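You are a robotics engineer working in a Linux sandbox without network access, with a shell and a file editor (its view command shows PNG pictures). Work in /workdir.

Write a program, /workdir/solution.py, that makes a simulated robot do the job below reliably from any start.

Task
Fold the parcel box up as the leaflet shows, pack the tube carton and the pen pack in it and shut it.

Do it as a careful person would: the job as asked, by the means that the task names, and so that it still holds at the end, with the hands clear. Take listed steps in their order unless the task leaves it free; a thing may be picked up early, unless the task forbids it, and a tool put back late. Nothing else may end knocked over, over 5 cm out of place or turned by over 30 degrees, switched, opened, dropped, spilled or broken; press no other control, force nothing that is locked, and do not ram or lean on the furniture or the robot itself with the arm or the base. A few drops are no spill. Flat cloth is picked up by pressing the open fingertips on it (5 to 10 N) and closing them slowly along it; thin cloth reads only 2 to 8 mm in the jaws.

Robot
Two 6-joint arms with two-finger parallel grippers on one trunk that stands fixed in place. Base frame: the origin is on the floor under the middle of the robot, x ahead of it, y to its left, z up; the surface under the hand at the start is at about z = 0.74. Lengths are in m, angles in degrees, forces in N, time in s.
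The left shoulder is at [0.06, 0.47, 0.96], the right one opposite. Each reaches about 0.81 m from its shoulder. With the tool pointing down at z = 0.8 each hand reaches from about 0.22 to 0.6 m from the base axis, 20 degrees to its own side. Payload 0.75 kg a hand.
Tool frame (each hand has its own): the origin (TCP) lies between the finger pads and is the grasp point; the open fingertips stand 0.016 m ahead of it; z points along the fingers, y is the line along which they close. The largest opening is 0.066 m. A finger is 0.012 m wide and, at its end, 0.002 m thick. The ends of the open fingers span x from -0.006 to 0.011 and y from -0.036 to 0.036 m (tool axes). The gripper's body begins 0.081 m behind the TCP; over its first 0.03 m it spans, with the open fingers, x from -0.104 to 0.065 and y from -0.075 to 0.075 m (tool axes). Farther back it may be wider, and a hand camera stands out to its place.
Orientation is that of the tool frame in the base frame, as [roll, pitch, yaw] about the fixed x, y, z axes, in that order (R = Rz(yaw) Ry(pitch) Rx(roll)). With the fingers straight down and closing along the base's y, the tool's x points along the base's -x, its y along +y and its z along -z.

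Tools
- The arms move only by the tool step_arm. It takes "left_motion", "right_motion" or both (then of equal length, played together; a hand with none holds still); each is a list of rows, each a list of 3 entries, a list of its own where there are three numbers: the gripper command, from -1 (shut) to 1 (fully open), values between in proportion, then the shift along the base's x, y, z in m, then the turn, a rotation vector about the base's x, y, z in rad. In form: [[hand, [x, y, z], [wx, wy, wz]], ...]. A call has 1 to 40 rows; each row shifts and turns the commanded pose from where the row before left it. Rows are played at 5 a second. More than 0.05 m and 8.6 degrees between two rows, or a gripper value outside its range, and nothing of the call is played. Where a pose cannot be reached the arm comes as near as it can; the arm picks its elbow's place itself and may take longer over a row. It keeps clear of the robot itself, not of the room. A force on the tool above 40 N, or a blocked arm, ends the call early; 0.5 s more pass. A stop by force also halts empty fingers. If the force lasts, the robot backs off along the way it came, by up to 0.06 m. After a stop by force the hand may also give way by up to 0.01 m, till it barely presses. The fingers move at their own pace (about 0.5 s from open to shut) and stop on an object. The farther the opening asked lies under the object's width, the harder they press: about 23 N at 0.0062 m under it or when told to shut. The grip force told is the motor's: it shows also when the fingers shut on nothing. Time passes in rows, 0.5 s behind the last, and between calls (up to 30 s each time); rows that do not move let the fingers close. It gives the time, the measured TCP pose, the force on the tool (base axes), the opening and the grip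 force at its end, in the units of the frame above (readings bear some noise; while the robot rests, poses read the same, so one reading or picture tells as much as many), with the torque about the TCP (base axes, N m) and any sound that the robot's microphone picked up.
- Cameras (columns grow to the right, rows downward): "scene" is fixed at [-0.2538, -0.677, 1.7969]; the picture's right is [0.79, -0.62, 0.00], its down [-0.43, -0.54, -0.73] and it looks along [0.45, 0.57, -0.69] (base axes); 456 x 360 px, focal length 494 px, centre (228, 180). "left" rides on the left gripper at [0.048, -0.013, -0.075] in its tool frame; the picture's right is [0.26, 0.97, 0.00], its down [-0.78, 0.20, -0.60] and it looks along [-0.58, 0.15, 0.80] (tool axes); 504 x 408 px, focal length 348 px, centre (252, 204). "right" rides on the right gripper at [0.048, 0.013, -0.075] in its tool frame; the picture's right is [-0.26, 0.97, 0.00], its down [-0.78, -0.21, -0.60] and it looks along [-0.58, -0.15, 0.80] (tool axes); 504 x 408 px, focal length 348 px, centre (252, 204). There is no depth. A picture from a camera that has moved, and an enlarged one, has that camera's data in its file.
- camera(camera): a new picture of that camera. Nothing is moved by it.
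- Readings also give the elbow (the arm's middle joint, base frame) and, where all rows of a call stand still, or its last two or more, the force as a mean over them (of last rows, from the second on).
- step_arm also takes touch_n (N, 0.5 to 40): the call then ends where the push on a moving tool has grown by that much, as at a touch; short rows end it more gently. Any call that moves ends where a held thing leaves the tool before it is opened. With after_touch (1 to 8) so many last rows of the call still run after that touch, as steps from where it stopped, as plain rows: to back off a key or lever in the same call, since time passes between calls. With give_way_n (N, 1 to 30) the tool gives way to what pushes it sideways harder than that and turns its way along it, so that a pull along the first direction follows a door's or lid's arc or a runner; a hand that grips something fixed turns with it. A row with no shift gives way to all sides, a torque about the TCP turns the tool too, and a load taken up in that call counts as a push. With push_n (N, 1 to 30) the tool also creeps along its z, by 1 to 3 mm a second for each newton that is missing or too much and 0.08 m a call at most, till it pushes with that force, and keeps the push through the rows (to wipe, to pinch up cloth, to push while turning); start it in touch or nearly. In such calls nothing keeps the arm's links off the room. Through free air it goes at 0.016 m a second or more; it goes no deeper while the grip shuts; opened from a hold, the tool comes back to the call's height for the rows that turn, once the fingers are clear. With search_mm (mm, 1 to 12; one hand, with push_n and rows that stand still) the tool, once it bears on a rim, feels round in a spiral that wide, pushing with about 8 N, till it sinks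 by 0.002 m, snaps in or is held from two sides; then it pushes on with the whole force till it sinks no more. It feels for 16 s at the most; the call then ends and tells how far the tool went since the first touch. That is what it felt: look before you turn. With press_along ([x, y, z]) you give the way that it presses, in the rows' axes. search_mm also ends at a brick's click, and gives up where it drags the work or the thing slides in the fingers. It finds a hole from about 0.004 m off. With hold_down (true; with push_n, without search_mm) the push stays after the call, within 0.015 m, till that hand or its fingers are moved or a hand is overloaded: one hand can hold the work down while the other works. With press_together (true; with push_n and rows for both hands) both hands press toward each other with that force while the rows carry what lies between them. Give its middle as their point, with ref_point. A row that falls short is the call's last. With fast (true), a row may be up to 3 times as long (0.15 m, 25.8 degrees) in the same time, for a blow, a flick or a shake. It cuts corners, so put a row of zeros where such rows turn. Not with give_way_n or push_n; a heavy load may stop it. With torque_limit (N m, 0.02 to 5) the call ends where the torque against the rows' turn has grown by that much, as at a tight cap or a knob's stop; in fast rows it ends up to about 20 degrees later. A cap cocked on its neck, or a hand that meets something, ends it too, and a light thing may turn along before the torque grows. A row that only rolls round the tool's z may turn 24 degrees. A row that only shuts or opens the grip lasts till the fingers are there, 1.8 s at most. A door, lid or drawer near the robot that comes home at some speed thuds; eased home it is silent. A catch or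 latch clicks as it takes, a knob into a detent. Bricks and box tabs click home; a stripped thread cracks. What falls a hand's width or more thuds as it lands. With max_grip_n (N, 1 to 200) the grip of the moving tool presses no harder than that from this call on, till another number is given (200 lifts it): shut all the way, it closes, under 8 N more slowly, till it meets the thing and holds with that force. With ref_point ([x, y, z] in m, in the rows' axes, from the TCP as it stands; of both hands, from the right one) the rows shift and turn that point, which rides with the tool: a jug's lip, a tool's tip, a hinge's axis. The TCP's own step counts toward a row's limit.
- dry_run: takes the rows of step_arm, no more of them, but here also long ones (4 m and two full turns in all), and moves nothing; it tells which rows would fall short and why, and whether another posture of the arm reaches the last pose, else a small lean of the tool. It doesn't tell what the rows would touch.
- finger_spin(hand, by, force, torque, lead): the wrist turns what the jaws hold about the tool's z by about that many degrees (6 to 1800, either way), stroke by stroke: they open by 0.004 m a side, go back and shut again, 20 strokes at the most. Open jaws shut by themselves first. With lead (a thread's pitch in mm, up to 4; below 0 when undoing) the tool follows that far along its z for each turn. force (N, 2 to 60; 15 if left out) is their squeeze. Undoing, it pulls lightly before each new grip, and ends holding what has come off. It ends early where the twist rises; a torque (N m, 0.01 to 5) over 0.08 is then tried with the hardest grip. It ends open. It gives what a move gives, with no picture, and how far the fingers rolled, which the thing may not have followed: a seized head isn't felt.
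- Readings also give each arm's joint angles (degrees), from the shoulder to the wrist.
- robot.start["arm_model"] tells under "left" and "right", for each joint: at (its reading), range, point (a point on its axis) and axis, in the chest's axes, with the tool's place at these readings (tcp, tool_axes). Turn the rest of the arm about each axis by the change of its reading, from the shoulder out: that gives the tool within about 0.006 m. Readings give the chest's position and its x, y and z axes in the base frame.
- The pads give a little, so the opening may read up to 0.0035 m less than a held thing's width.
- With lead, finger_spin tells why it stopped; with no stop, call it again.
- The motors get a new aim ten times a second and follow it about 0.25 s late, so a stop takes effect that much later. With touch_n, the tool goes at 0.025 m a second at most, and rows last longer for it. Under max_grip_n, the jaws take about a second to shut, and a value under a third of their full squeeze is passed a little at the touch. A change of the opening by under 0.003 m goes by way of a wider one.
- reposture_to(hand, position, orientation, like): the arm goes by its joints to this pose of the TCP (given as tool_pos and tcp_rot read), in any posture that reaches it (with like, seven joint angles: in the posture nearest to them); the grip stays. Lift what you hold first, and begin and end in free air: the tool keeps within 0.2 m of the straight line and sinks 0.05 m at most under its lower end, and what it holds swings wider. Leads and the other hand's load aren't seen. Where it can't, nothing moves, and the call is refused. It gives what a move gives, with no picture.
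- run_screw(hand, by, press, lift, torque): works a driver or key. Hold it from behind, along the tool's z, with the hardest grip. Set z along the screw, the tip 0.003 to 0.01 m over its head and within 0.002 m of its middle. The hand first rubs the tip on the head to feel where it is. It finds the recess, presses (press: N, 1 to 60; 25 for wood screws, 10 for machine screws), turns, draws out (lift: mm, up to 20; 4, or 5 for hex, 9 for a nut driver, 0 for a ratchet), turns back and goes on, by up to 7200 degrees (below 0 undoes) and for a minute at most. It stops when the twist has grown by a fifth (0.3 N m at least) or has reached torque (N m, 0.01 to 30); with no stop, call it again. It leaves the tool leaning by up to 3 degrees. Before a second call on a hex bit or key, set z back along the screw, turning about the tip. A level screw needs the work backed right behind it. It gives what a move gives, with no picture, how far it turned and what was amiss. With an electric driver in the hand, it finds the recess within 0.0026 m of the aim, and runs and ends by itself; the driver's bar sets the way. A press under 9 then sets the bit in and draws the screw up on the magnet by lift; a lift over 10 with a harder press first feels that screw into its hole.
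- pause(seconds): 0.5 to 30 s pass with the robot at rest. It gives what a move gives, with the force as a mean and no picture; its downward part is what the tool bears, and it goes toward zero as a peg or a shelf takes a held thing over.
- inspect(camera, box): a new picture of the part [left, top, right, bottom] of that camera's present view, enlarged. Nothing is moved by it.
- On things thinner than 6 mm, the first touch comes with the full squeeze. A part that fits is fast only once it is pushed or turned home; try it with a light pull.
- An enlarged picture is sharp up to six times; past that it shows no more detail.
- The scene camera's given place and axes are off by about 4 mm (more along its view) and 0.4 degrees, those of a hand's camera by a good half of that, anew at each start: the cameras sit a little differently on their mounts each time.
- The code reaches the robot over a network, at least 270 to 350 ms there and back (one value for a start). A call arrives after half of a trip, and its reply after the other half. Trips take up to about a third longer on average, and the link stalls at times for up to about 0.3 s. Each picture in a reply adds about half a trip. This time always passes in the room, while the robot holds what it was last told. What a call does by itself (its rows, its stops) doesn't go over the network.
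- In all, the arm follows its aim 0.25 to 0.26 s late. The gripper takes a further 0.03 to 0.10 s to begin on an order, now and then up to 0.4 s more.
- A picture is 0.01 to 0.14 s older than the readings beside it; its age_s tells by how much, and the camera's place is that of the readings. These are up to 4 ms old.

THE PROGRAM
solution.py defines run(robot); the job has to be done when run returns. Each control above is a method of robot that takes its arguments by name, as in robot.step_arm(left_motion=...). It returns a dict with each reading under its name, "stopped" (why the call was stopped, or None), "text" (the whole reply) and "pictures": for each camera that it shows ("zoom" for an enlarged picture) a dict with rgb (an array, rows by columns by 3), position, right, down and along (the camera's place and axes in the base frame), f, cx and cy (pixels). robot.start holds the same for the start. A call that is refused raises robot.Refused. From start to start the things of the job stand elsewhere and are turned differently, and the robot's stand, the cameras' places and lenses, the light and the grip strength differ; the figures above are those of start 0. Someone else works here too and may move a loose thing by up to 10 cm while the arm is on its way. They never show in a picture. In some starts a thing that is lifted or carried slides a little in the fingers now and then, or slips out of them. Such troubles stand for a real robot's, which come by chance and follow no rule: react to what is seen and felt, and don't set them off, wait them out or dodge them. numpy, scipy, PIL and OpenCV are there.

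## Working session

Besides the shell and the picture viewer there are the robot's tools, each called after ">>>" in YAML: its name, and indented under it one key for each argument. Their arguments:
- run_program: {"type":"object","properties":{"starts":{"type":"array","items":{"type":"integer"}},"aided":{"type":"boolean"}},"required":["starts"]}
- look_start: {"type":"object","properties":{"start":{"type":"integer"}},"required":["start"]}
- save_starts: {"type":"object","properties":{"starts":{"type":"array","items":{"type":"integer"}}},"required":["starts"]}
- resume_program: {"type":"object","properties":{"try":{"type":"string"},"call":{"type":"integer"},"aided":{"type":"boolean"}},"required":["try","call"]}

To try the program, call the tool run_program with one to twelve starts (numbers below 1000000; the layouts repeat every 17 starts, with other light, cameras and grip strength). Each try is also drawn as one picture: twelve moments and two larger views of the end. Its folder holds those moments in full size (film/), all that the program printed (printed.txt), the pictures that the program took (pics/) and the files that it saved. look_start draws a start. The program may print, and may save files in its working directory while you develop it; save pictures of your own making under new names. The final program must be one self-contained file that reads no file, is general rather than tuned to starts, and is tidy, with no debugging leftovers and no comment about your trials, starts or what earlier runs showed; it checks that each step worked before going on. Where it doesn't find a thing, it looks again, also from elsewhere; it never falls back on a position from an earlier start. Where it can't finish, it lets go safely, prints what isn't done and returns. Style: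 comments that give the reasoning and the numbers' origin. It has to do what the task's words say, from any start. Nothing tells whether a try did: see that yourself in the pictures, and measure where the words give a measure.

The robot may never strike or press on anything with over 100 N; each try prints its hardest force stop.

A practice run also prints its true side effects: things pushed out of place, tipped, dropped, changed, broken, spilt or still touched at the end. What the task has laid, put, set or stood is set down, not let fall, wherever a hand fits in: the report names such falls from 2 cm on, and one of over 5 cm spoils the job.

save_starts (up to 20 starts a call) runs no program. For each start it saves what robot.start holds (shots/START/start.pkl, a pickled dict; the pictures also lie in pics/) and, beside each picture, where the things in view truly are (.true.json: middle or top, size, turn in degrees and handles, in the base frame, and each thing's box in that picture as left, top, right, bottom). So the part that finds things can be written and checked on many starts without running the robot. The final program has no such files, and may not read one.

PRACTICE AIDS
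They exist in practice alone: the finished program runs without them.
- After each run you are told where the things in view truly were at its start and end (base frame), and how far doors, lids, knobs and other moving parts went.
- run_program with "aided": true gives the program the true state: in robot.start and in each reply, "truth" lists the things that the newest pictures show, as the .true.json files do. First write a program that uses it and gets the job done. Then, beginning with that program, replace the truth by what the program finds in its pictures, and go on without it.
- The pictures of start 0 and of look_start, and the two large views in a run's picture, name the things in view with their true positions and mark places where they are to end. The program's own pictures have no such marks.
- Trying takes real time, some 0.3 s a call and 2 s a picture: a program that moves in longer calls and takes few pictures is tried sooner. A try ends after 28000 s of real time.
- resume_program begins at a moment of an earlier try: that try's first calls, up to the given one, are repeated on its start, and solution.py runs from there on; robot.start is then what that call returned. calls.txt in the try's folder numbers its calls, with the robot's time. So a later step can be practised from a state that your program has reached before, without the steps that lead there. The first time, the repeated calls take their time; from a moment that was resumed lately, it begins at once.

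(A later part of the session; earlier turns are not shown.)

```bash
cd /workdir; wc -l src/*.py; cat src/fold.py
```

```text
   114 src/box.py
   220 src/calib.py
   373 src/core.py
    41 src/dev.py
   562 src/fold.py
   466 src/fold_v61.py
   286 src/job.py
   304 src/sight.py
    31 src/x1.py
    15 src/x2.py
     6 src/y1.py
  2418 total
# ---------------------------------------------------------------------------
# Folding
# ---------------------------------------------------------------------------
# A crease yields at about 0.25 N m and springs back to about 0.7 of the angle
# that it was folded to, less 15 degrees: to stand square, a panel has to go to
# 145 degrees or more. Creep under load adds some degrees. Points are given as
# (u, v, z) in the box's frame, in mm, and forces in N.

NO_PUSH = np.zeros(3)
HOLD_N = 18         # the table's friction (0.45) then holds the blank against 8 N
HOOK = 52           # where the crease under the front wall's top rests after 110 degrees
FLAP = 65           # where the lid's flap rests after 132 degrees
PARK = {"left": np.array([0.25, 0.50, 0.98]), "right": np.array([0.25, -0.45, 0.98])}
DOWN = tool_axes(-UP, np.array([-1.0, 0, 0]))
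SHUT = [Way(opening=0, rows=1), Way(rows=3)]    # the jaws take three rows to get there


def opened(opening):
    return [Way(opening=opening, rows=1), Way(rows=2)]


class Folder:
    """The moves that fold the blank. One hand holds it down while the other works.

    Each move notes in the box the angles that it should have left; a look has to confirm them.
    """

    def __init__(self, rig):
        self.rig, self.box = rig, None

    def hand(self, end):
        """The hand at the front wall's end (1) or at the lid's end (-1) of the blank."""
        return self.rig.arms["left" if end * self.box.flip > 0 else "right"]

    def park(self, *arms):
        self.rig.travel({arm: Way(PARK[arm.name], DOWN) for arm in arms or self.rig.arms.values()}, 0.2, within=1)

    def press(self, arm, u, v, force=HOLD_N):
        """From just above, set the shut fingertips on the card and bear down."""
        self.rig.move({arm: [Way(self.box.at(u, v, CARD + 5)), Way(push=-force * UP), Way(rows=2)]}, 0.004)

    def hold(self, holder, u, v, lean=-42, force=13):
        """Set the holding hand down at (u, v), leaning out of the other's way, or move it there."""
        box, rig = self.box, self.rig
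        above = Way(box.at(u, v, 18), box.hand(0, lean), 0)
        if holder.push.any():
            rig.move({holder: [Way(push=NO_PUSH), Way(holder.aimed_tip() + 0.012 * UP), above]}, 0.015)
            rig.settle(holder, within=0.002)
        else:
            rig.travel({holder: above}, 0.08, within=0.002)
        self.press(holder, u, v, force)

    def release(self, arm):
        """Stop bearing down and lift the fingertips clear."""
        self.rig.move({arm: [Way(push=NO_PUSH), Way(arm.aimed_tip() + 0.012 * UP)]}, 0.01)

    def grip(self, arm, what):
        """Shut the jaws on card, which reads 1.6 mm or more in them."""
        self.rig.move({arm: [Way(opening=0, push=NO_PUSH, rows=1), Way(rows=3)]})
        if arm.width < 0.001:
            raise Trouble(f"the {what} is not in the jaws")

    def drag(self, place):
        """Slide the open blank to a new place under the fingertips of both hands, or of the one that reaches it."""
        box, rig = self.box, self.rig
        spots = {arm: v for arm, v in ((self.hand(1), 35), (self.hand(-1), -215)) if arm.reaches(box.at(0, v, 0), DOWN)}
        if not spots:
            raise Trouble("the blank is out of reach")
        rig.travel({arm: Way(box.at(0, v, 16), DOWN, 0) for arm, v in spots.items()}, 0.08, within=0.003)
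        rig.move({arm: [Way(box.at(0, v, CARD + 3)), Way(push=-8 * UP), Way(rows=2)] for arm, v in spots.items()}, 0.004)
        self.tell("on", *spots)
        rows = math.ceil(max(np.linalg.norm(Box(*place).at(0, v, 0) - box.at(0, v, 0)) for v in spots.values()) / 0.008)
        for done in range(0, rows, 6):
            plans = {}
            for arm, v in spots.items():
                # An arm that stretches out sags and digs in, so the load is set anew every 5 cm.
                load = np.clip(0.6 * (12.5 - arm.force[2]) - arm.push[2], 0, 9)
                path = np.array([Box(*each).at(0, v, CARD + 3) for each in np.linspace(box.place, place, rows + 1)[done:done + 7]])
                plans[arm] = [Way(point, push=3.5 * step / max(np.linalg.norm(step), 0.001) - load * UP, rows=1)
                              for point, step in zip(path[1:], np.diff(path, axis=0))]
            rig.move(plans)
            self.tell("dragged", *spots)
        rig.move({arm: [Way(push=NO_PUSH, rows=3), Way(arm.aimed_tip() + 0.02 * UP, rows=2)] for arm in spots})
        box.place = place

    # The side walls. Card that lies flat gives no edge to get under, and a side
    # wall's crease is too stiff to be lifted by friction on its edge. An ear's
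    # crease is a quarter as long: the ear is lifted first and serves as a handle.

    def grip_ear(self, s):
        """Prise up the front ear on the far (1) or the near (-1) side by its cut end, and grip it once it stands."""
        box, rig = self.box, self.rig
        arm, holder = self.hand(1), self.hand(-1)
        ear, out, spot = SIDE_NAME[s] + " front ear", box.along(0, 1, 0), (46 if s > 0 else -58, -25)

        def at(angle, radius=58):
            return box.arc(ear, angle, radius, 109 * s) + 0.0017 * UP

        rig.travel({arm: Way(at(0, 68) + 0.01 * UP, box.hand(0, 10), 0.045, finger=out),
                    holder: Way(box.at(*spot, 16), box.hand(0, -42), 0)}, 0.08)
        self.press(holder, *spot)
        if box.angle[ear] < 15:
            # The finger bears on the table, so that it cannot miss the edge, and then
            # on the edge with 14 N, of which friction (0.4) gives enough to lift it.
            rig.move({arm: [Way(at(0, 63), finger=out), Way(push=-6 * UP)]}, 0.003)
            rig.move({arm: [Way(push=-5 * out - 6 * UP), Way(at(0), finger=out),
                            Way(push=-14 * out - 6 * UP, rows=3), Way(push=-14 * out, rows=3)],
                      holder: [Way(rows=3), Way(push=7 * out - HOLD_N * UP, rows=4)]}, 0.003)
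            rig.move({arm: [Way(at(angle), finger=out, push=force * box.normal(ear, angle + 90) + 2.5 * box.normal(ear, angle))
                            for angle, force in ((14, 14), (28, 13), (40, 11), (50, 8))]}, 0.002)
            self.tell("prised", arm, holder)
            rig.move({arm: [Way(at(50, 66), finger=out, push=NO_PUSH), Way(box.at(109 * s, 146, 30), finger=out)],
                      holder: Way(push=-HOLD_N * UP, rows=4)}, 0.008)
        # The ear now rests at about 25 degrees: come in under it and stand it up between the jaws.
        box.angle[ear] = 88
        rig.move({arm: [Way(box.at(109 * s, 146, 7), finger=out, rows=3), Way(box.at(109 * s, 130, 9), finger=out)]
                       + [Way(at(angle) - 0.018 * UP, finger=out, push=-2 * out) for angle in (40, 55)]
                       + [Way(box.on(ear, 109 * s, 119), box.hand(0, 0))]}, 0.005)
        self.grip(arm, ear)
        self.tell("gripped", arm)

    def pull_side(self, s):
        """Tip a side wall up by its gripped ear, so that it keeps a bend. The ear cannot turn in the pads."""
        box, rig = self.box, self.rig
        arm, holder = self.hand(1), self.hand(-1)
        side, ear = SIDE_NAME[s] + " side", SIDE_NAME[s] + " front ear"

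        def at(angle, force):
            box.angle[side] = angle
            return Way(box.on(ear, 109 * s, 119), box.hand(-0.8 * angle * s, 0), push=force * box.normal(side, angle + 30))

        # Far out on the table the wrist does not bend all the way.
        rig.move({arm: [way for way in (at(angle, 4) for angle in (15, 30, 45, 52, 60)) if arm.can_take(way)],
                  holder: Way(push=box.along(2 * s, 0, -HOLD_N), rows=4)}, 0.004)
        self.tell("pulled", arm, holder)
        rig.move({arm: [at(30, 0), *opened(0.045), Way(box.at(80 * s, 85, 75))],
                  holder: Way(push=-HOLD_N * UP, rows=4)}, 0.008)
        box.angle[side], box.angle[ear] = 25, 48

    def fold_side(self, s):
        box, rig = self.box, self.rig
        arm, holder = self.hand(1), self.hand(-1)
        side, out = SIDE_NAME[s] + " side", box.along(s, 0, 0)
        if box.angle[side] < 15:
            self.grip_ear(s)
            self.pull_side(s)
        self.hold(holder, -30 * s, 0, force=HOLD_N)
        rig.travel({arm: Way(box.at(144 * s, 60, 8), box.hand(8 * s, 0, (0, -s)), 0.06, finger=out)}, 0.075, within=0.002)
        rig.move({arm: [Way(box.arc(side, angle, 45, 60) - 0.012 * UP, finger=out, push=-force * out)
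                        for angle, force in ((25, 2), (45, 5), (60, 7), (75, 7))]}, 0.005)
        self.tell("75", arm)

        # The bent ear would meet the base and block the wall at square. So the hand
        # rolls about the outer finger, and the inner one sweeps the ear straight again.
        def rolled(angle):
            return Way(box.at(s * (93 + 10 * sin(angle)), 66, 31), box.hand(0, 0, (-sin(angle), -s * cos(angle))), 0.045,
                       -8 * out, finger=box.along(s * cos(angle), -sin(angle), 0))

        rig.move({arm: rolled(0)}, 0.003)
        rig.move({arm: [rolled(angle) for angle in (15, 30, 45, 60, 75, 92)] + [Way(rows=2)]}, 0.003)
        self.tell("straight", arm)
        rig.move({arm: [rolled(angle) for angle in range(60, -1, -15)]}, 0.006)

        # At 147 degrees the ears lie on the front and back walls: the side goes no farther.
        def over(angle, force, lift=0.0, opening=None):
            return Way(box.arc(side, angle, 33, 62) + (0.0017 + lift) * UP, opening=opening, finger=out,
                       push=force * box.normal(side, angle))

        rig.move({arm: [over(angle, 7, opening=0.025) for angle in np.linspace(90, 147, 7)] + [Way(rows=2)]}, 0.004)
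        self.tell("over", arm)
        rig.insist({arm: box.normal(side, 147)}, 11, within=0.0015)
        rig.pause(8)
        self.tell(f"insisted {arm.push}", arm, holder)
        rig.move({arm: [over(angle, 0) for angle in np.linspace(147, 70, 7)] + [over(70, 0, 0.04)]}, 0.01)
        self.release(holder)
        box.angle[side], box.angle[SIDE_NAME[s] + " front ear"] = 87, -5

    def fold_ears(self, end, ears):
        """Grip each of `ears` at the front (1) or the back (-1), turn it in to 143 degrees and let it spring back."""
        box, rig = self.box, self.rig
        arm, holder = self.hand(end), self.hand(-end)
        spot, radius = (0, -50 * end), 39 if end > 0 else 34
        for ear in ears:
            s = 1 if ear.startswith("far") else -1
            start = box.angle[ear] if box.angle[ear] > 15 else -10

            def at(angle, opening=None, force=0.0):
                R = box.hand(0, 6 * end, (-sin(angle), s * end * cos(angle)))
                return Way(box.arc(ear, angle, radius, 113 * s, -CARD / 2), R, opening, force * box.normal(ear, angle))

            plans = {arm: at(start, 0.05)}
            if not holder.push.any():
                plans[holder] = Way(box.at(*spot, 16), box.hand(0, -40 * end), 0)
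            rig.travel(plans, 0.07, within=0.002)
            if holder in plans:
                self.press(holder, *spot)
            self.grip(arm, ear)
            rig.move({arm: [at(angle, force=2) for angle in np.linspace(start + 10, 143, 12)] + [Way(rows=2)]}, 0.008)
            rig.pause(3)
            self.tell(ear, arm)
            box.angle[ear] = 83
            rig.move({arm: [at(angle) for angle in np.linspace(130, 85, 4)] + opened(0.03) + [Way(at(85).point + 0.045 * UP)]}, 0.014)
        self.release(holder)

    # The front wall. Its top and the inner wall are first creased into a hook on
    # the table; rolled on an upright wall they would push the ears over.

    def curl_front(self):
        box, rig = self.box, self.rig
        arm, holder = self.hand(1), self.hand(-1)
        out = box.along(0, 1, 0)

        def at(roll, radius=36, u=0):
            return box.arc("top", roll, radius, u, np.interp(roll, [0, 90, 180], [1, 4, 7]))

        if box.angle["top"] < 25:
            # The blank is lifted by its near wall, so that a finger fits under the inner wall.
            # A leaning finger that touched the table would dig in: it stays 8 mm above it.
            wall = box.arc("near side", box.angle["near side"], 22, 0, -CARD / 2)
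            rig.travel({holder: Way(wall, box.hand(0, -15, (0, -1)), 0.05),
                        arm: Way(box.at(-35, 195, 10), box.hand(0, 54), WIDEST, finger=out)}, 0.08)
            self.grip(holder, "near side")
            rig.move({holder: Way(wall + 0.036 * UP)}, 0.008)
            rig.move({arm: [Way(box.at(-35, 195, 8), finger=out), Way(box.at(-35, 157, 8), finger=out)]}, 0.008)
            rig.move({holder: [Way(wall + 0.006 * UP), *opened(0.04), Way(rows=1), Way(wall + 0.04 * UP)]}, 0.008)
            self.tell("down", holder, arm)
            self.hold(holder, 0, 113)
            rig.move({arm: [Way(at(roll, 36, -35), finger=out, push=8 * box.normal("top", roll)) for roll in range(15, 76, 15)]}, 0.004)
            self.tell("roll 75", arm, holder)
            rig.move({arm: [Way(at(30, 36, -35), finger=out, push=NO_PUSH), Way(at(20, 85, -35), finger=out),
                            Way(at(15, 70), box.hand(0, 42), 0)]}, 0.012)
            rig.settle(arm, within=0.002)
        else:
            rig.travel({arm: Way(at(15, 70), box.hand(0, 42), 0)}, 0.08, within=0.002)
            self.hold(holder, 0, 113)
        rig.move({arm: [Way(at(15))] + [Way(at(roll), push=8 * box.normal("top", roll)) for roll in np.linspace(40, 110, 6)]
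                       + [Way(rows=3)]}, 0.005)
        self.tell("roll 110", arm, holder)
        rig.move({arm: [Way(at(roll), push=NO_PUSH) for roll in (80, 45)] + [Way(box.at(0, 185, 28))]}, 0.01)
        self.release(holder)
        box.angle["top"] = HOOK

    def lift_hook(self):
        """Grip the hook and raise it, so that the front wall keeps a bend and a finger fits under it."""
        box, rig = self.box, self.rig
        arm = self.hand(1)

        def at(front, radius, opening=None):
            box.angle["front"] = front
            lean = max(90 - HOOK - front, 0)
            return Way(box.arc("top", 90 - lean - front, radius, 0, -CARD / 2), box.hand(0, lean), opening)

        rig.travel({arm: at(0, 65, 0.032)}, 0.09)
        rig.move({arm: at(0, 24)}, 0.006)
        self.grip(arm, "inner wall")
        rig.move({arm: [at(front, 24) for front in (10, 20, 30, 40, 48, 56)]}, 0.006)
        self.tell("hook up", arm)
        rig.move({arm: [at(40, 24), at(24, 24), *opened(0.032), Way(rows=1), at(24, 70)]}, 0.01)
        box.angle["front"] = 18

    def lock_front(self):
        """Roll the front wall over the ears between two fingers, and push its tabs into their slots."""
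        box, rig = self.box, self.rig
        arm, holder = self.hand(1), self.hand(-1)
        out = box.along(0, 1, 0)

        def hooked(front, roll, radius=28):
            """Where the inner fingertip meets the inner wall, and the way that it pushes. Roll is top plus inner."""
< truncated lines 281-314 >
...ove({arm: claw(*way)}, 0.003)
        self.tell("88/112", arm)
        if arm.force[2] > 21.5:
            # Sliding past the ears takes up to 19 N. The bend that the wall keeps helps the next try.
            rig.move({arm: [claw(*way) for way in path[-2:1:-1]]}, 0.006)
            raise Trouble("the inner wall sits on the ears")
        rig.move({holder: [Way(push=NO_PUSH), Way(box.at(0, -10, 14)), Way(box.at(0, -80, 70))]}, 0.015)
        # From 160 degrees on the tabs scrape over the base. The jaws force them over it from
        # as low as they can, where they have the longest lever.
        for way in ((89, 125, 4, 33, 0.001), (90, 140, 2, 36, 0.002), (90, 152, 2, 37, 0.003), (90, 160, 2, 37, 0.004)):
            rig.move({arm: claw(*way)}, 0.003)
        rig.move({arm: [claw(90, 180, 2, 34, 0.004), Way(opening=0, push=NO_PUSH, rows=1), Way(rows=5)]}, 0.003)
        self.tell("pinched", arm)
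        if arm.width > 0.012:
            # Rocking the hand lets the inner finger's friction lift the wall off the base.
            rig.move({arm: [Way(R=box.hand(0, lean), rows=5) for lean in (12, -3, 12, 2)]})
            self.tell("rocked", arm)
        if arm.width > 0.012:
            raise Trouble("the inner wall is stuck")
        box.angle.update(front=90, top=85, inner=95)
        # The tabs stay above their slots till the pinching fingers draw the inner wall down, with
        # about 25 N. A slight lean toward that wall puts more of the force on it.
        start, clicks, force = arm.aimed_tip(), rig.clicks, 4
        while rig.clicks == clicks and np.linalg.norm(arm.force) < 31 and force < 24:
            force += 3 if arm.force[2] < 24 else 1.2
            rig.move({arm: [Way(start - 0.0007 * force * UP, box.hand(0, max(4 - force / 2, -3)), push=-force * UP), Way(rows=2)]}, 0.002)
            self.tell("drawn", arm)
        rig.move({arm: [Way(start, box.hand(0, 0), push=NO_PUSH, rows=2), Way(rows=2), *opened(0.03), Way(box.at(0, 78, 70))]}, 0.01)
        self.tell("let go", arm)

    def seat_tabs(self, force):
        """Press on the inner wall's top edge over each tab, which drives it fully home."""
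        box, rig = self.box, self.rig
        arm = self.hand(1)
        # The fingertips lie across the edge, at v = 74, and reach from 2 mm behind their origin to 8 mm ahead of it.
        for u in -50, 50:
            rig.travel({arm: Way(box.at(u, 71, 58), box.hand(0, 0, (0, 1)), 0)}, 0.058)
            rig.move({arm: [Way(box.at(u, 71, 51)), Way(push=-force * UP), Way(rows=3)]}, 0.004)
            self.tell("seated", arm)
            self.release(arm)
        box.angle.update(top=90, inner=90)

    def grip_front(self):
        """Take the locked front wall in the jaws, as a handle for the whole box."""
        box, arm = self.box, self.hand(1)
        self.rig.travel({arm: Way(box.at(0, 78, 24), box.hand(0, 0), 0.04)}, 0.09, within=0.002)
        self.grip(arm, "front wall")

    def slide(self, place):
        """Slide the box to a new place by its front wall."""
        box = self.box
        self.grip_front()
        box.place = place
        self.rig.move({self.hand(1): [Way(box.at(0, 78, 24), box.hand(0, 0)), Way(rows=2),
                                      *opened(0.04), Way(box.at(0, 78, 75))]}, 0.012)

    # The back wall and the lid. The back ears keep the wall from being folded past square,
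    # so it springs back to 38 degrees and stands only once the lid is shut.

    def steady(self):
        """Grip the near wall at its front end and bear down, with the hand leaning out of the lid's way."""
        box, rig, holder = self.box, self.rig, self.hand(1)
        rig.travel({holder: Way(box.at(-91.3, 27, 35), box.hand(0, 49, (0, 1)), 0.04)}, 0.09, within=0.002)
        self.grip(holder, "near side")
        rig.move({holder: [Way(push=-10 * UP), Way(rows=2)]})

    def unsteady(self):
        self.rig.move({self.hand(1): [Way(push=NO_PUSH), *opened(0.025), Way(self.box.at(-91.3, 120, 100))]}, 0.015)

    def raise_back(self):
        """Lift the lid till the back wall stands square, and let it down to where the wall springs back."""
        box, rig = self.box, self.rig
        arm, holder, out = self.hand(-1), self.hand(1), box.along(0, -1, 0)
        # The flap has to stay between the open fingers, and reaches farther while it is flat.
        height, radius = (9, 150) if box.angle["flap"] < 30 else (35, 128)
        rig.travel({arm: Way(box.at(0, -335, height), box.hand(0, -54), WIDEST, finger=out)}, 0.1, within=0.002)
        under = Way(box.at(0, -293, 9), finger=out)
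        if box.angle["back"] < 4:
            # Tilted by 6 degrees, the box lifts the flap's end off the table.
            self.grip_front()
            rig.move({holder: [Way(box.at(0, 81, 25), box.hand(0, 6), rows=4), Way(rows=2)]})
            rig.move({arm: under}, 0.008)
            rig.move({holder: [Way(box.at(0, 78, 24), box.hand(0, 0), rows=3), *opened(0.04)]})
        self.steady()
        rig.move({arm: [under, Way(box.at(0, -132 - radius, 10), finger=out)]}, 0.01)

        def at(back, lid, gap=0):
            box.angle.update(back=back, lid=lid)
            return Way(box.arc("lid", lid, radius, 0, gap), finger=out)

        rig.move({arm: [at(*way) for way in ((15, 8), (30, 20), (45, 25), (60, 25), (75, 25), (90, 25))] + [Way(rows=3)]}, 0.012)
        self.tell("back up", arm, holder)
        rig.move({arm: [at(75, 15), at(55, 10), at(38, 8, 15),
                        Way(at(38, 8, 15).point + 0.06 * out + 0.045 * UP, finger=out)]}, 0.015)
        self.unsteady()

    def lay_back(self):
        """Press the lid down again, for the table has to back it while its wings and flap are folded.

        It then hovers, so that a finger fits under them.
        """
        box, rig = self.box, self.rig
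        arm, holder = self.hand(-1), self.hand(1)
        raised = np.array([box.angle["back"], box.angle["lid"]])

        def at(part, gap):
            box.angle["back"], box.angle["lid"] = part * raised
            return Way(box.on("lid", 0, -170, CARD + gap), box.hand(0, 5), 0)

        rig.travel({arm: at(1, 20), holder: Way(box.at(0, 15, 18), box.hand(0, 25), 0)}, 0.21, within=0.003)
        self.press(holder, 0, 15, 13)
        self.tell("above", arm, holder)
        rig.move({arm: [at(part, 2) for part in (1, 0.7, 0.4, 0.15)]}, 0.006)
        self.press(arm, 0, -170, 14)
        self.tell("laid", arm, holder)
        rig.pause(20)
        rig.move({arm: [Way(push=NO_PUSH), Way(box.at(0, -170, 60))]}, 0.008)
        self.tell("up again", arm, holder)
        self.release(holder)
        box.angle.update(back=11, lid=2)

    def pin_lid(self, u, v_outside, v_under, spot):
        """Lay a finger under the hovering lid's rim and press the lid flat. Gives the box as it then lies."""
        box, rig = self.box, self.rig
        arm, holder, out = self.hand(-1), self.hand(1), box.along(0, -1, 0)
        rig.travel({arm: Way(box.at(u, v_outside, 9), box.hand(0, -54), WIDEST, finger=out),
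                    holder: Way(box.on("lid", *spot, 15), box.hand(0, 25), 0)}, 0.1, within=0.002)
        rig.move({arm: Way(box.at(u, v_under, 9), finger=out)}, 0.01)
        self.press(holder, *spot, 20)
        self.tell("flat", holder, arm)
        flat = box.copy()
        flat.angle.update(back=0, lid=0)
        return flat

    def unpin_lid(self, spot):
        self.rig.move({self.hand(1): [Way(push=NO_PUSH), Way(self.box.on("lid", *spot, 18))]}, 0.01)

    def fold_wing(self, s):
        """Fold a wing to about 165 degrees: it then rests just past square and enters the box unguided."""
        rig, arm, holder = self.rig, self.hand(-1), self.hand(1)
        wing, spot = SIDE_NAME[s] + " wing", (35 * s, -202)
        box = self.pin_lid(123 * s, -290, -246, spot)
        rear, inward = box.along(0, -1, 0), box.along(-s, 0, 0)
        anchor = holder.tip() - box.at(0, 0, 0)

        def at(angle, force, gap=2):
            # The finger's flank, 8 mm beside its middle, bears on the wing's rear corner.
            point = box.arc(wing, angle, np.interp(angle, [45, 100], [30, 24]), -243, gap + 8 * sin(angle))
            # As the hand rises, its upper finger closes in, away from the holder.
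            opening = min(arm.opening, np.interp(angle, [45, 105], [WIDEST, 0.042]))
            return Way(point, opening=opening, push=force * box.normal(wing, angle), finger=rear)

        def fold(angles, force):
            # The arms are soft sideways: the holder pushes back, and tells how far the box has slid all the same.
            rig.move({arm: [at(angle, force) for angle in angles] + [Way(rows=2)],
                      holder: Way(push=box.along(6 * s, -3, -20), rows=4)}, 0.004)
            self.tell(f"{angles[-1]}", holder, arm)
            box.place[:2] = (holder.tip() - anchor)[:2]
            rig.move({arm: [at(angles[-1], force), Way(rows=2)]}, 0.004)
            rig.insist({arm: inward}, 14, within=0.003)
            self.tell(f"  insisted {box.local(arm.aimed_tip())} {arm.push}", holder, arm)

        # The lower of the open fingers lifts the wing; the shut fingers, which clear the holder, fold it over.
        fold((45, 65, 85, 105), 9)
        rig.move({arm: [at(70, 0, 6), Way(box.at(131 * s, -243, 20), box.hand(0, -45), finger=rear),
                        Way(opening=0, finger=rear, rows=4), Way(box.at(131 * s, -243, 9), finger=rear), Way(rows=1)]}, 0.008)
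        self.tell("shut", holder, arm)
        fold((55, 70, 90, 115), 8)
        fold((135, 156), 7)
        if s < 0:
            rig.pause(4)    # the arm yields more toward this side and falls short, for which creep makes up
        rig.move({arm: [at(angle, 0, 4) for angle in (135, 110, 85)]
                       + [Way(box.at(110 * s, -270, 50)), Way(box.at(110 * s, -315, 70))],
                  holder: Way(push=-20 * UP, rows=4)}, 0.01)
        self.box.place = box.place
        self.unpin_lid(spot)
        self.box.angle[wing] = 98

    def fold_flap(self):
        """Fold the flap so that it rests short of square: its spring against the front wall is what keeps the lid shut."""
        rig, arm = self.rig, self.hand(-1)
        box = self.pin_lid(0, -335, -302, (0, -205))
        out = box.along(0, -1, 0)

        def at(angle, radius, gap, force, R=None):
            return Way(box.arc("flap", angle, radius, 0, gap), R, push=force * box.normal("flap", angle), finger=out)

        rig.move({arm: [at(angle, 23, 0, 7) for angle in (45, 65, 85)] + [Way(rows=2)]}, 0.003)
        self.tell("85", arm)
        rig.move({arm: [at(60, 25, 6, 0), at(30, 45, 6, 0), at(30, 50, 6, 0, box.hand(0, -45)),
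                        Way(opening=0, finger=out, rows=4), Way(rows=2)]}, 0.008)
        rig.move({arm: [at(40, 25, 3, 0)] + [at(angle, 23, 2, 7) for angle in (60, 80, 100, 132)]}, 0.004)
        self.tell("over", arm)
        rig.move({arm: [at(angle, 26, 4, 0) for angle in (110, 85, 60)] + [Way(box.at(0, -305, 50)), Way(box.at(0, -315, 70))]}, 0.01)
        self.unpin_lid((0, -205))
        self.box.angle["flap"] = FLAP

    def swing_lid(self):
        """Push the lid from behind till its flap hangs just over the front wall."""
        box, rig, arm = self.box, self.rig, self.hand(-1)
        back0, lid0 = box.angle["back"], box.angle["lid"]
        self.steady()

        def at(back, lid, lean=45, gap=0):
            box.angle.update(back=max(back, back0), lid=max(lid, lid0))
            return Way(box.arc("lid", box.angle["lid"], 100, 0, gap), box.hand(0, -lean), 0)

        near = at(0, 0, 72, 15)
        rig.travel({arm: Way(near.point - 0.09 * near.R[:, 2], near.R, 0)}, 0.1, within=0.003)
        rig.move({arm: [near, at(48, 16, 72), at(62, 20, 65), at(76, 22, 58), at(90, 26, 50), at(90, 38), at(90, 49)]}, 0.008)
        self.tell("49", arm, self.hand(1))
        # From here on the push on the lid holds the box down, and the steadying hand is in the flap's way.
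        self.unsteady()
        rig.move({arm: [at(90, 55), at(90, 64)]}, 0.005)

    def shut(self):
        """Bring the lid over, tuck its flap in behind the front wall and press it home."""
        box, rig = self.box, self.rig
        arm, tucker = self.hand(-1), self.hand(1)
        out, above = box.along(0, 1, 0), box.at(0, -20, 110)
        if box.covered:
            # The flap's edge has caught on the front wall.
            taken = np.clip(box.angle["back"] + box.angle["lid"] - 88, 71, 78)
            rig.travel({arm: Way(above, box.hand(0, -45), 0)}, 0.15, within=0.003)
        else:
            taken = 71
            self.swing_lid()

        def claw(lid, flap, gap=0.0, force=None):
            """The inner finger on the lid, the outer one on the flap."""
            box.angle.update(back=88, lid=lid)
            return Way(box.arc("flap", flap, 25, 0, gap), box.hand(0, 25), 0.038,
                       None if force is None else force * box.normal("flap", 100), finger=out)

        rig.travel({tucker: claw(54, FLAP, 4)}, 0.15, within=0.003)
        rig.move({tucker: [claw(taken, FLAP, 2), Way(rows=2)]}, 0.006)
        rig.settle(tucker)
        self.tell("taken", arm, tucker)
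        # The other hand is now free to back the box, which the push on the flap would slide away.
        rig.move({arm: [Way(above), Way(box.at(0, -105, 75)), Way(box.at(0, -98, 38))]}, 0.015)
        rig.settle(arm)
        rig.move({arm: [Way(box.at(0, -83, 38)), Way(rows=2)]}, 0.004)
        rig.move({tucker: [claw(taken - 1, 85, 0, 2), claw(taken, 105, 0, 3), Way(rows=2)], arm: Way(push=3 * out, rows=5)}, 0.003)
        rig.insist({arm: out, tucker: -out}, 8, within=0.0015)
        self.tell("flap in", arm, tucker)
        # At 80 degrees the flap's edge is only a few mm down behind the wall. So the hand first
        # rolls about its outer finger, just above the wall, and the inner one lowers the lid to 6
        # degrees from shut. Then the outer finger lets the flap go and rises clear of the wall.
        rig.move({tucker: [claw(80, 105), Way(box.at(0, 75, 55), box.hand(0, 6), 0.046, finger=out, rows=8), Way(rows=2)]}, 0.003)
        self.tell("rolled", arm, tucker)
        rig.move({tucker: [Way(tucker.aimed_tip(-out), box.hand(0, -9), 0.062, NO_PUSH, finger=-out, rows=6), Way(rows=2)],
                  arm: Way(push=NO_PUSH, rows=4)})
        self.tell("eased", arm, tucker)
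        # The level lid's top is at z = 48.8; it comes back up by about 2 degrees, which is 4 mm here.
        rig.move({tucker: [Way(box.at(0, 31, 45), finger=-out), Way(rows=2)]}, 0.003)
        rig.insist({tucker: -UP}, 14)
        rig.pause(8)
        self.tell("home", arm, tucker)
        rig.move({tucker: [Way(push=NO_PUSH), Way(box.at(0, 31, 90), finger=-out)], arm: [Way(rows=5), Way(box.at(0, -120, 50))]}, 0.008)
        self.tell("back off", arm, tucker)
        box.angle.update(back=88, lid=92, flap=87)
```

```bash
cd /workdir; sed -n 278,318p src/fold.py; cat src/job.py
```

```text
            push = np.interp(roll, [52, 100], [0, 6]) * down + np.interp(roll, [52, 100, 180], [4, 1, 8]) * normal
            # Jaws that opened again on the way up would let the inner finger slide off the wall's end.
            return Way(point + width * across, box.hand(0, lean), 0.04 if lean > 30 else width - squeeze, push, finger=out)

        self.hold(holder, 0, -15)
        if box.angle["front"] < 12:
            self.lift_hook()
            rig.move({arm: Way(box.at(0, 185, 75))}, 0.01)
        else:
            rig.travel({arm: Way(box.at(0, 185, 75), box.hand(0, 20), 0.032)}, 0.1, within=0.003)
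        # A wall that has been rolled before stands higher: the same path then meets it later.
        box.angle["front"] = 18
        rig.move({arm: [Way(box.at(0, 175, 60), box.hand(0, 55), 0.05, finger=-out),
                        Way(box.arc("top", HOOK, 36, 0, 14), finger=-out)]}, 0.01)
        rig.settle(arm)
        rig.move({arm: [Way(point, finger=-out, push=force * down)
                        for front, roll, force in ((20, 58, 0), (32, 78, 4), (45, 100, 7))
                        for point, down in [hooked(front, roll)]]}, 0.004)
        self.tell("hooked", arm, holder)
        # The hook is eased while the wall rises, to clear the ears' tips, and the
        # wall waits at 80 degrees till the hook lies over them.
        path = ((47, 100, 56, 28), (58, 86, 56, 28), (69, 75, 56, 27), (80, 69, 51, 27),
                (80, 85, 37, 28), (81, 100, 22, 30), (87, 98, 17, 30), (88, 112, 8, 31))
        for way in path:
            rig.move({arm: claw(*way)}, 0.003)
        self.tell("88/112", arm)
        if arm.force[2] > 21.5:
            # Sliding past the ears takes up to 19 N. The bend that the wall keeps helps the next try.
            rig.move({arm: [claw(*way) for way in path[-2:1:-1]]}, 0.006)
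            raise Trouble("the inner wall sits on the ears")
        rig.move({holder: [Way(push=NO_PUSH), Way(box.at(0, -10, 14)), Way(box.at(0, -80, 70))]}, 0.015)
        # From 160 degrees on the tabs scrape over the base. The jaws force them over it from
        # as low as they can, where they have the longest lever.
        for way in ((89, 125, 4, 33, 0.001), (90, 140, 2, 36, 0.002), (90, 152, 2, 37, 0.003), (90, 160, 2, 37, 0.004)):
            rig.move({arm: claw(*way)}, 0.003)
        rig.move({arm: [claw(90, 180, 2, 34, 0.004), Way(opening=0, push=NO_PUSH, rows=1), Way(rows=5)]}, 0.003)
        self.tell("pinched", arm)
        if arm.width > 0.012:
            # Rocking the hand lets the inner finger's friction lift the wall off the base.
            rig.move({arm: [Way(R=box.hand(0, lean), rows=5) for lean in (12, -3, 12, 2)]})
            self.tell("rocked", arm)


# ---------------------------------------------------------------------------
# The job
# ---------------------------------------------------------------------------

GRASP = 0.005       # height of the fingertips above a pack's underside
ASIDE = 0.365       # the blank and the low leaning hands need the table up to this |y|
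# From where the box is looked at: the hands' lean and the side of their cameras,
# then the (u, v) at which the front hand and the lid's hand look.
STATIONS = (((0, 15), (0, 1), (0, 80), (0, -160)), ((0, 25), (-1, 0), (-10, 60), (-10, -170)))


class Job(Folder):
    """The steps of the job, each checked by a look and tried again if need be."""

    def __init__(self, rig):
        super().__init__(rig)
        self.eyes, self.packs, self.views = Eyes(rig), packs(), []

    def let_go(self):
        """Stop pushing, loosen the jaws and draw both hands back the way their fingers point."""
        for arm in sorted(self.rig.arms.values(), key=lambda arm: np.linalg.norm(arm.push)):
            opening = min(arm.width + 0.012, WIDEST) if arm.width > 0.001 else 0
            with contextlib.suppress(Trouble):
                self.rig.move({arm: [Way(arm.tip(), arm.R, push=NO_PUSH), *opened(opening)]}, 0.01)
                self.rig.move({arm: Way(arm.reachable(arm.tip() - 0.06 * arm.R[:, 2], arm.aim_R))}, 0.01)

    @contextlib.contextmanager
    def attempt(self):
        """A move that goes wrong ends with the hands clear; the look after it tells what is left to do."""
        try:
            yield
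        except Trouble as trouble:
            self.tell(f"TROUBLE {trouble}", *self.rig.arms.values())
            self.let_go()

    def viewpoints(self):
        """New pictures of the box, from one pair of places after another."""
        for lean, camera, *aims in STATIONS:
            with self.attempt():
                self.rig.travel({arm: self.eyes.vantage(arm, self.box.at(*aim, 20), lean, camera, 0.35)
                                 for arm, aim in zip((self.hand(1), self.hand(-1)), aims)}, 0.2, within=1)
            yield self.eyes.views()
        yield self.eyes.survey(0.35, 0.16)

    def look(self, least=None, chains=None):
        """Find the box anew, and tell whether its panels have the `least` angles.

        One pair of pictures will do if it leaves no doubt that they have.
        """
        least, views = least or {}, []
        for count, more in enumerate(self.viewpoints()):
            views = views[-2:] + more
            fit = self.eyes.locate(views, self.box, chains or [(name,) for name in least])
            done = all(fit.box.angle[name] - (0 if count else 2 * fit.doubts[name]) >= angle for name, angle in least.items())
            self.seen(fit, least)  # dev
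            if fit.share >= SURE and (done or count):
                break
        if fit.share < 0.6:
            raise Trouble("the box is not in sight")
        self.box, self.views = fit.box, views
        return done

    def bring(self, x, y, slack=1.0):
        """Move the box till it lies square to the robot at (x, y), with y mirrored as the work is."""
        goal = np.array([x, y * self.box.flip, math.pi / 2 * self.box.flip])
        for _ in range(3):
            if self.box.covered or (np.abs(self.box.place - goal) < slack * np.array([0.008, 0.01, 0.08])).all():
                return
            with self.attempt():
                (self.slide if self.box.angle["front"] > 80 else self.drag)(goal)
            self.look()

    def fold(self, place, move, least, chains=None, most=180):
        """Make a move with the box at `place`, till a look shows the `least` angles and none of them over `most`."""
        for slack in 1, 0.6, 0.6:
            self.bring(*place, slack)
            with self.attempt():
                move()
            if self.look(least, chains) and max(self.box.angle[name] for name in least) <= most:
                return
        raise Trouble(", ".join(f"the {name} is at {self.box.angle[name]:.0f} degrees" for name in least))

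    # The packs.

    def seek(self, pack):
        """Look all over the table for a pack that is not where it was."""
        for x, y in (0.3, 0.4), (0.3, 0.16), (0.42, 0.45), (0.42, 0.25):
            if pack.find(self.eyes.survey(x, y), (0.42, 0), (0.24, 0.62)):
                self.park()
                return
        raise Trouble(f"the {pack.name} is not in sight")

    def over(self, arm, pack, height, back=0.0):
        """The jaws across a pack, with the camera on the shoulder's side, where the wrist can turn it."""
        along = np.array([math.cos(pack.yaw), math.sin(pack.yaw), 0])
        along *= np.sign(along[:2] @ (SHOULDER[arm.name][:2] - pack.centre))
        return Way(np.r_[pack.centre, TABLE + height] + back * along, tool_axes(-UP, along), WIDEST)

    def headroom(self, arm):
        """How high a hand has to carry a pack to the box: the lid's hand passes over the lid."""
        panels = ["front"] if arm is self.hand(1) else PANELS
        return Body.of(self.box, panels).edges[..., 2].max() - TABLE + 0.028

    def in_box(self, pack):
        return self.box.angle["front"] > 80 and (np.abs(self.box.local(np.r_[pack.centre, TABLE])[:2]) < 85).all()

    def glance(self, arm, pack):
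        """Look at a pack under the hand. Tells whether it is in sight, and whether it lies as expected."""
        centre, yaw = pack.centre, pack.yaw
        found = pack.find(self.eyes.views(arm), centre, (0.04, 0.04), self.in_box(pack))
        self.spotted(pack, centre)  # dev
        return found, found and np.linalg.norm(pack.centre - centre) < 0.012 and abs(math.sin(pack.yaw - yaw)) < sin(12)

    def spot(self, pack):
        """Look at a pack from close by, till it lies where it is expected. Gives the arm that is over it."""
        for _ in range(4):
            arm = self.hand(1 if self.box.local(np.r_[pack.centre, TABLE])[1] > -15 else -1)
            self.rig.travel({arm: self.over(arm, pack, 0.085, 0.03)}, max(self.headroom(arm), 0.085), within=0.004)
            found, in_place = self.glance(arm, pack)
            if in_place:
                return arm
            if not found:
                self.seek(pack)
        raise Trouble(f"the {pack.name} does not lie still")

    def lower(self, arm, z):
        """Lower the fingertips to the height z, or till they or their load rest on something. Gives what is left."""
        # A step of 9 mm against something gives about 9 N; friction alone reads up to 3 N.
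        while arm.tip()[2] > z + 0.0015 and arm.force[2] < 5.5 and (arm.tip() - arm.aimed_tip())[2] < 0.012:
            self.rig.move({arm: Way(arm.aimed_tip() - min(arm.tip()[2] - z, 0.009) * UP, rows=2)})
        return arm.tip()[2] - z

    def pick(self, pack):
        """Grip a pack across its width. Gives the arm."""
        for _ in range(2):
            arm = self.spot(pack)
            way = self.over(arm, pack, 0.032)
            if self.in_box(pack):
                way.opening = pack.size[1] + 0.009      # there is little room beside it
            self.rig.travel({arm: way}, 0.032)
            if all(self.glance(arm, pack)):     # it may have been moved while the hand came down
                break
        if self.lower(arm, TABLE + GRASP) < 0.008:
            self.rig.move({arm: [*SHUT, Way(rows=1)]})
            self.tell(f"picked {pack.name}", arm)
            if abs(arm.width - pack.size[1]) < 0.005:
                return arm
        raise Trouble(f"the {pack.name} is not in the jaws")

    def carry(self, arm, pack, point, R, height):
        """Set the held pack down at `point`; if something is in the way, back where it was."""
        rig, home = self.rig, Way(arm.aimed_tip() + 0.015 * UP, arm.aim_R)
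        try:
            rig.travel({arm: Way(np.r_[point[:2], TABLE + min(height, 0.062)], R)}, height, within=0.002)
            # A pack that has slipped out leaves the jaws shut. One may come to lie on the other, but not on a wall.
            blocked = arm.width > pack.size[1] - 0.006 and self.lower(arm, point[2] + GRASP) > 0.024
        except Trouble:
            blocked = True
        self.tell(f"carried {pack.name} {blocked}", arm)
        if blocked:
            rig.travel({arm: home}, height, within=0.003)
            self.lower(arm, TABLE + GRASP)
        rig.move({arm: [Way(arm.tip()), *opened(min(pack.size[1] + 0.006, WIDEST)), Way(rows=1), Way(arm.tip() + 0.06 * UP)]}, 0.012)
        pack.centre, pack.yaw = arm.tip()[:2], math.atan2(arm.R[1, 0], arm.R[0, 0])

    def set_aside(self, pack):
        """Lay a pack out of the way of the folding and clear of the blank, unless it is."""
        for _ in range(5):
            if np.abs(pack.corners()[:, 1]).min() > ASIDE - 0.005:
                return
            side = np.sign(pack.centre[1] - self.box.at(0, -70, 0)[1])
            y = max((side * Body.of(self.box).edges[..., 1]).max() + 0.01, ASIDE + 0.005) + pack.size[1] / 2
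            with self.attempt():
                self.carry(self.pick(pack), pack, np.array([0.39, side * y, TABLE]), DOWN, 0.02)
            self.spot(pack)
        raise Trouble(f"the {pack.name} lies in the way")

    def pack(self, pack, place):
        """Lay a pack across the box: at the back if the lid's hand brings it, else at the front."""
        half = 500 * pack.size[1]
        for slack in 1, 0.6, 0.6, 0.6:
            self.bring(*place, slack)
            with self.attempt():
                self.park()
                arm = self.pick(pack)
                v = 46.5 - half if arm is self.hand(1) else half - 61
                self.carry(arm, pack, self.box.at(0, v, CARD), self.box.hand(0, 0), self.headroom(arm))
            self.look()
            if pack.find(self.views, self.box.place[:2], (0.09, 0.09), in_box=True):
                # The wings and the flap come down along the walls and need 10 mm there.
                u, v, _ = self.box.local(pack.corners()).T
                self.tell(f"in box {pack.score:.2f} {u} {v}")
                if np.abs(u).max() < 79 and -74 < v.min() and v.max() < 64:
                    return
        raise Trouble(f"the {pack.name} does not lie in the box")

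    # The steps, in their order.

    def prepare(self):
        self.box, views = self.eyes.start_up()
        for pack in self.packs:
            if not pack.find(views, (0.42, 0), (0.24, 0.62)):
                self.seek(pack)
        self.park()
        for pack in self.packs:
            self.set_aside(pack)
        self.look()

    def place(self, x, y, on_table):
        """A place for the box, moved out till its middle is `on_table` from the table's edge, as far as the arms reach."""
        return np.clip(self.eyes.edge + on_table, x, x + 0.027), y

    def raise_side(self, s):
        # Work on the near side needs room from the robot's platform; work on the far side has to be in reach.
        place = self.place(0.405, 0.06, 0.13) if s < 0 else self.place(0.36, 0.072, 0.07)
        side, front_ear, back_ear = (f"{SIDE_NAME[s]} {part}" for part in ("side", "front ear", "back ear"))
        self.fold(place, lambda: self.fold_side(s), {side: 77}, [(side, front_ear), (front_ear,), (back_ear,)])

    def turn_ears(self, end):
        ears = [f"{side} {'front' if end > 0 else 'back'} ear" for side in ("near", "far")]
        self.fold(self.place(0.36, 0.02, 0.07), lambda: self.fold_ears(end, [ear for ear in ears if self.box.angle[ear] < 58]),
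                  dict.fromkeys(ears, 58))

    def roll_front(self):
        place, clicks = self.place(0.36, 0.02, 0.07), self.rig.clicks
        self.fold(place, self.curl_front, {"top": 38})
        # A wall that is not locked springs back to about 50 degrees.
        self.fold(place, self.lock_front, {"front": 83}, [("front", "top", "inner")])
        # Each tab clicks as it goes home. The last few tenths of a millimetre need more force.
        for force in 14, 22, 28:
            with self.attempt():
                self.seat_tabs(force)
            if self.rig.clicks >= clicks + 2:
                break

    def lift_lid(self, y):
        # Moved toward the front hand, the box leaves the lid's hand room to lean.
        self.fold(self.place(0.39, y, 0.11), self.raise_back, {"back": 28}, [("back", "lid")])

    def fold_lid(self):
        near, far = self.place(0.405, 0.16, 0.1), self.place(0.36, 0.16, 0.07)
        self.fold(self.place(0.39, 0.07, 0.11), self.lay_back, {"back": 4}, [("back", "lid")], most=20)
        self.fold(near, lambda: self.fold_wing(-1), {"near wing": 80})
        self.fold(far, lambda: self.fold_wing(1), {"far wing": 84})
        self.fold(far, self.fold_flap, {"flap": 57})
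        self.lift_lid(0.025)

    def middle(self):
        """Where both hands reach into the box."""
        return self.place(0.39, 0.025, 0.11)

    def pack_both(self):
        for pack in sorted(self.packs, key=lambda pack: pack.centre[1] * self.box.flip):
            self.pack(pack, self.middle())

    def close(self):
        # A lid that is not held by its flap springs back to about 50 degrees.
        self.fold(self.middle(), self.shut, {"back": 80, "lid": 84}, [("back", "lid"), ("flap",)])

    def steps(self):
        return [("finding the things", self.prepare),
                ("raising the near side", lambda: self.raise_side(-1)),
                ("raising the far side", lambda: self.raise_side(1)),
                ("turning in the front ears", lambda: self.turn_ears(1)),
                ("turning in the back ears", lambda: self.turn_ears(-1)),
                ("locking the front wall", self.roll_front),
                ("raising the back wall", lambda: self.lift_lid(0.07)),
                ("folding the wings and the flap", self.fold_lid),
                ("packing", self.pack_both),
                ("shutting the lid", self.close)]


def run(robot):
    job = Job(Rig(robot))
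    steps = job.steps()
    try:
        while steps:
            steps[0][1]()
            del steps[0]
    except (Trouble, robot.Refused) as trouble:
        print(f"Stopped: {trouble}. Not done: {'; '.join(name for name, _ in steps)}.")
        job.let_go()
    with job.attempt():
        job.park()
```

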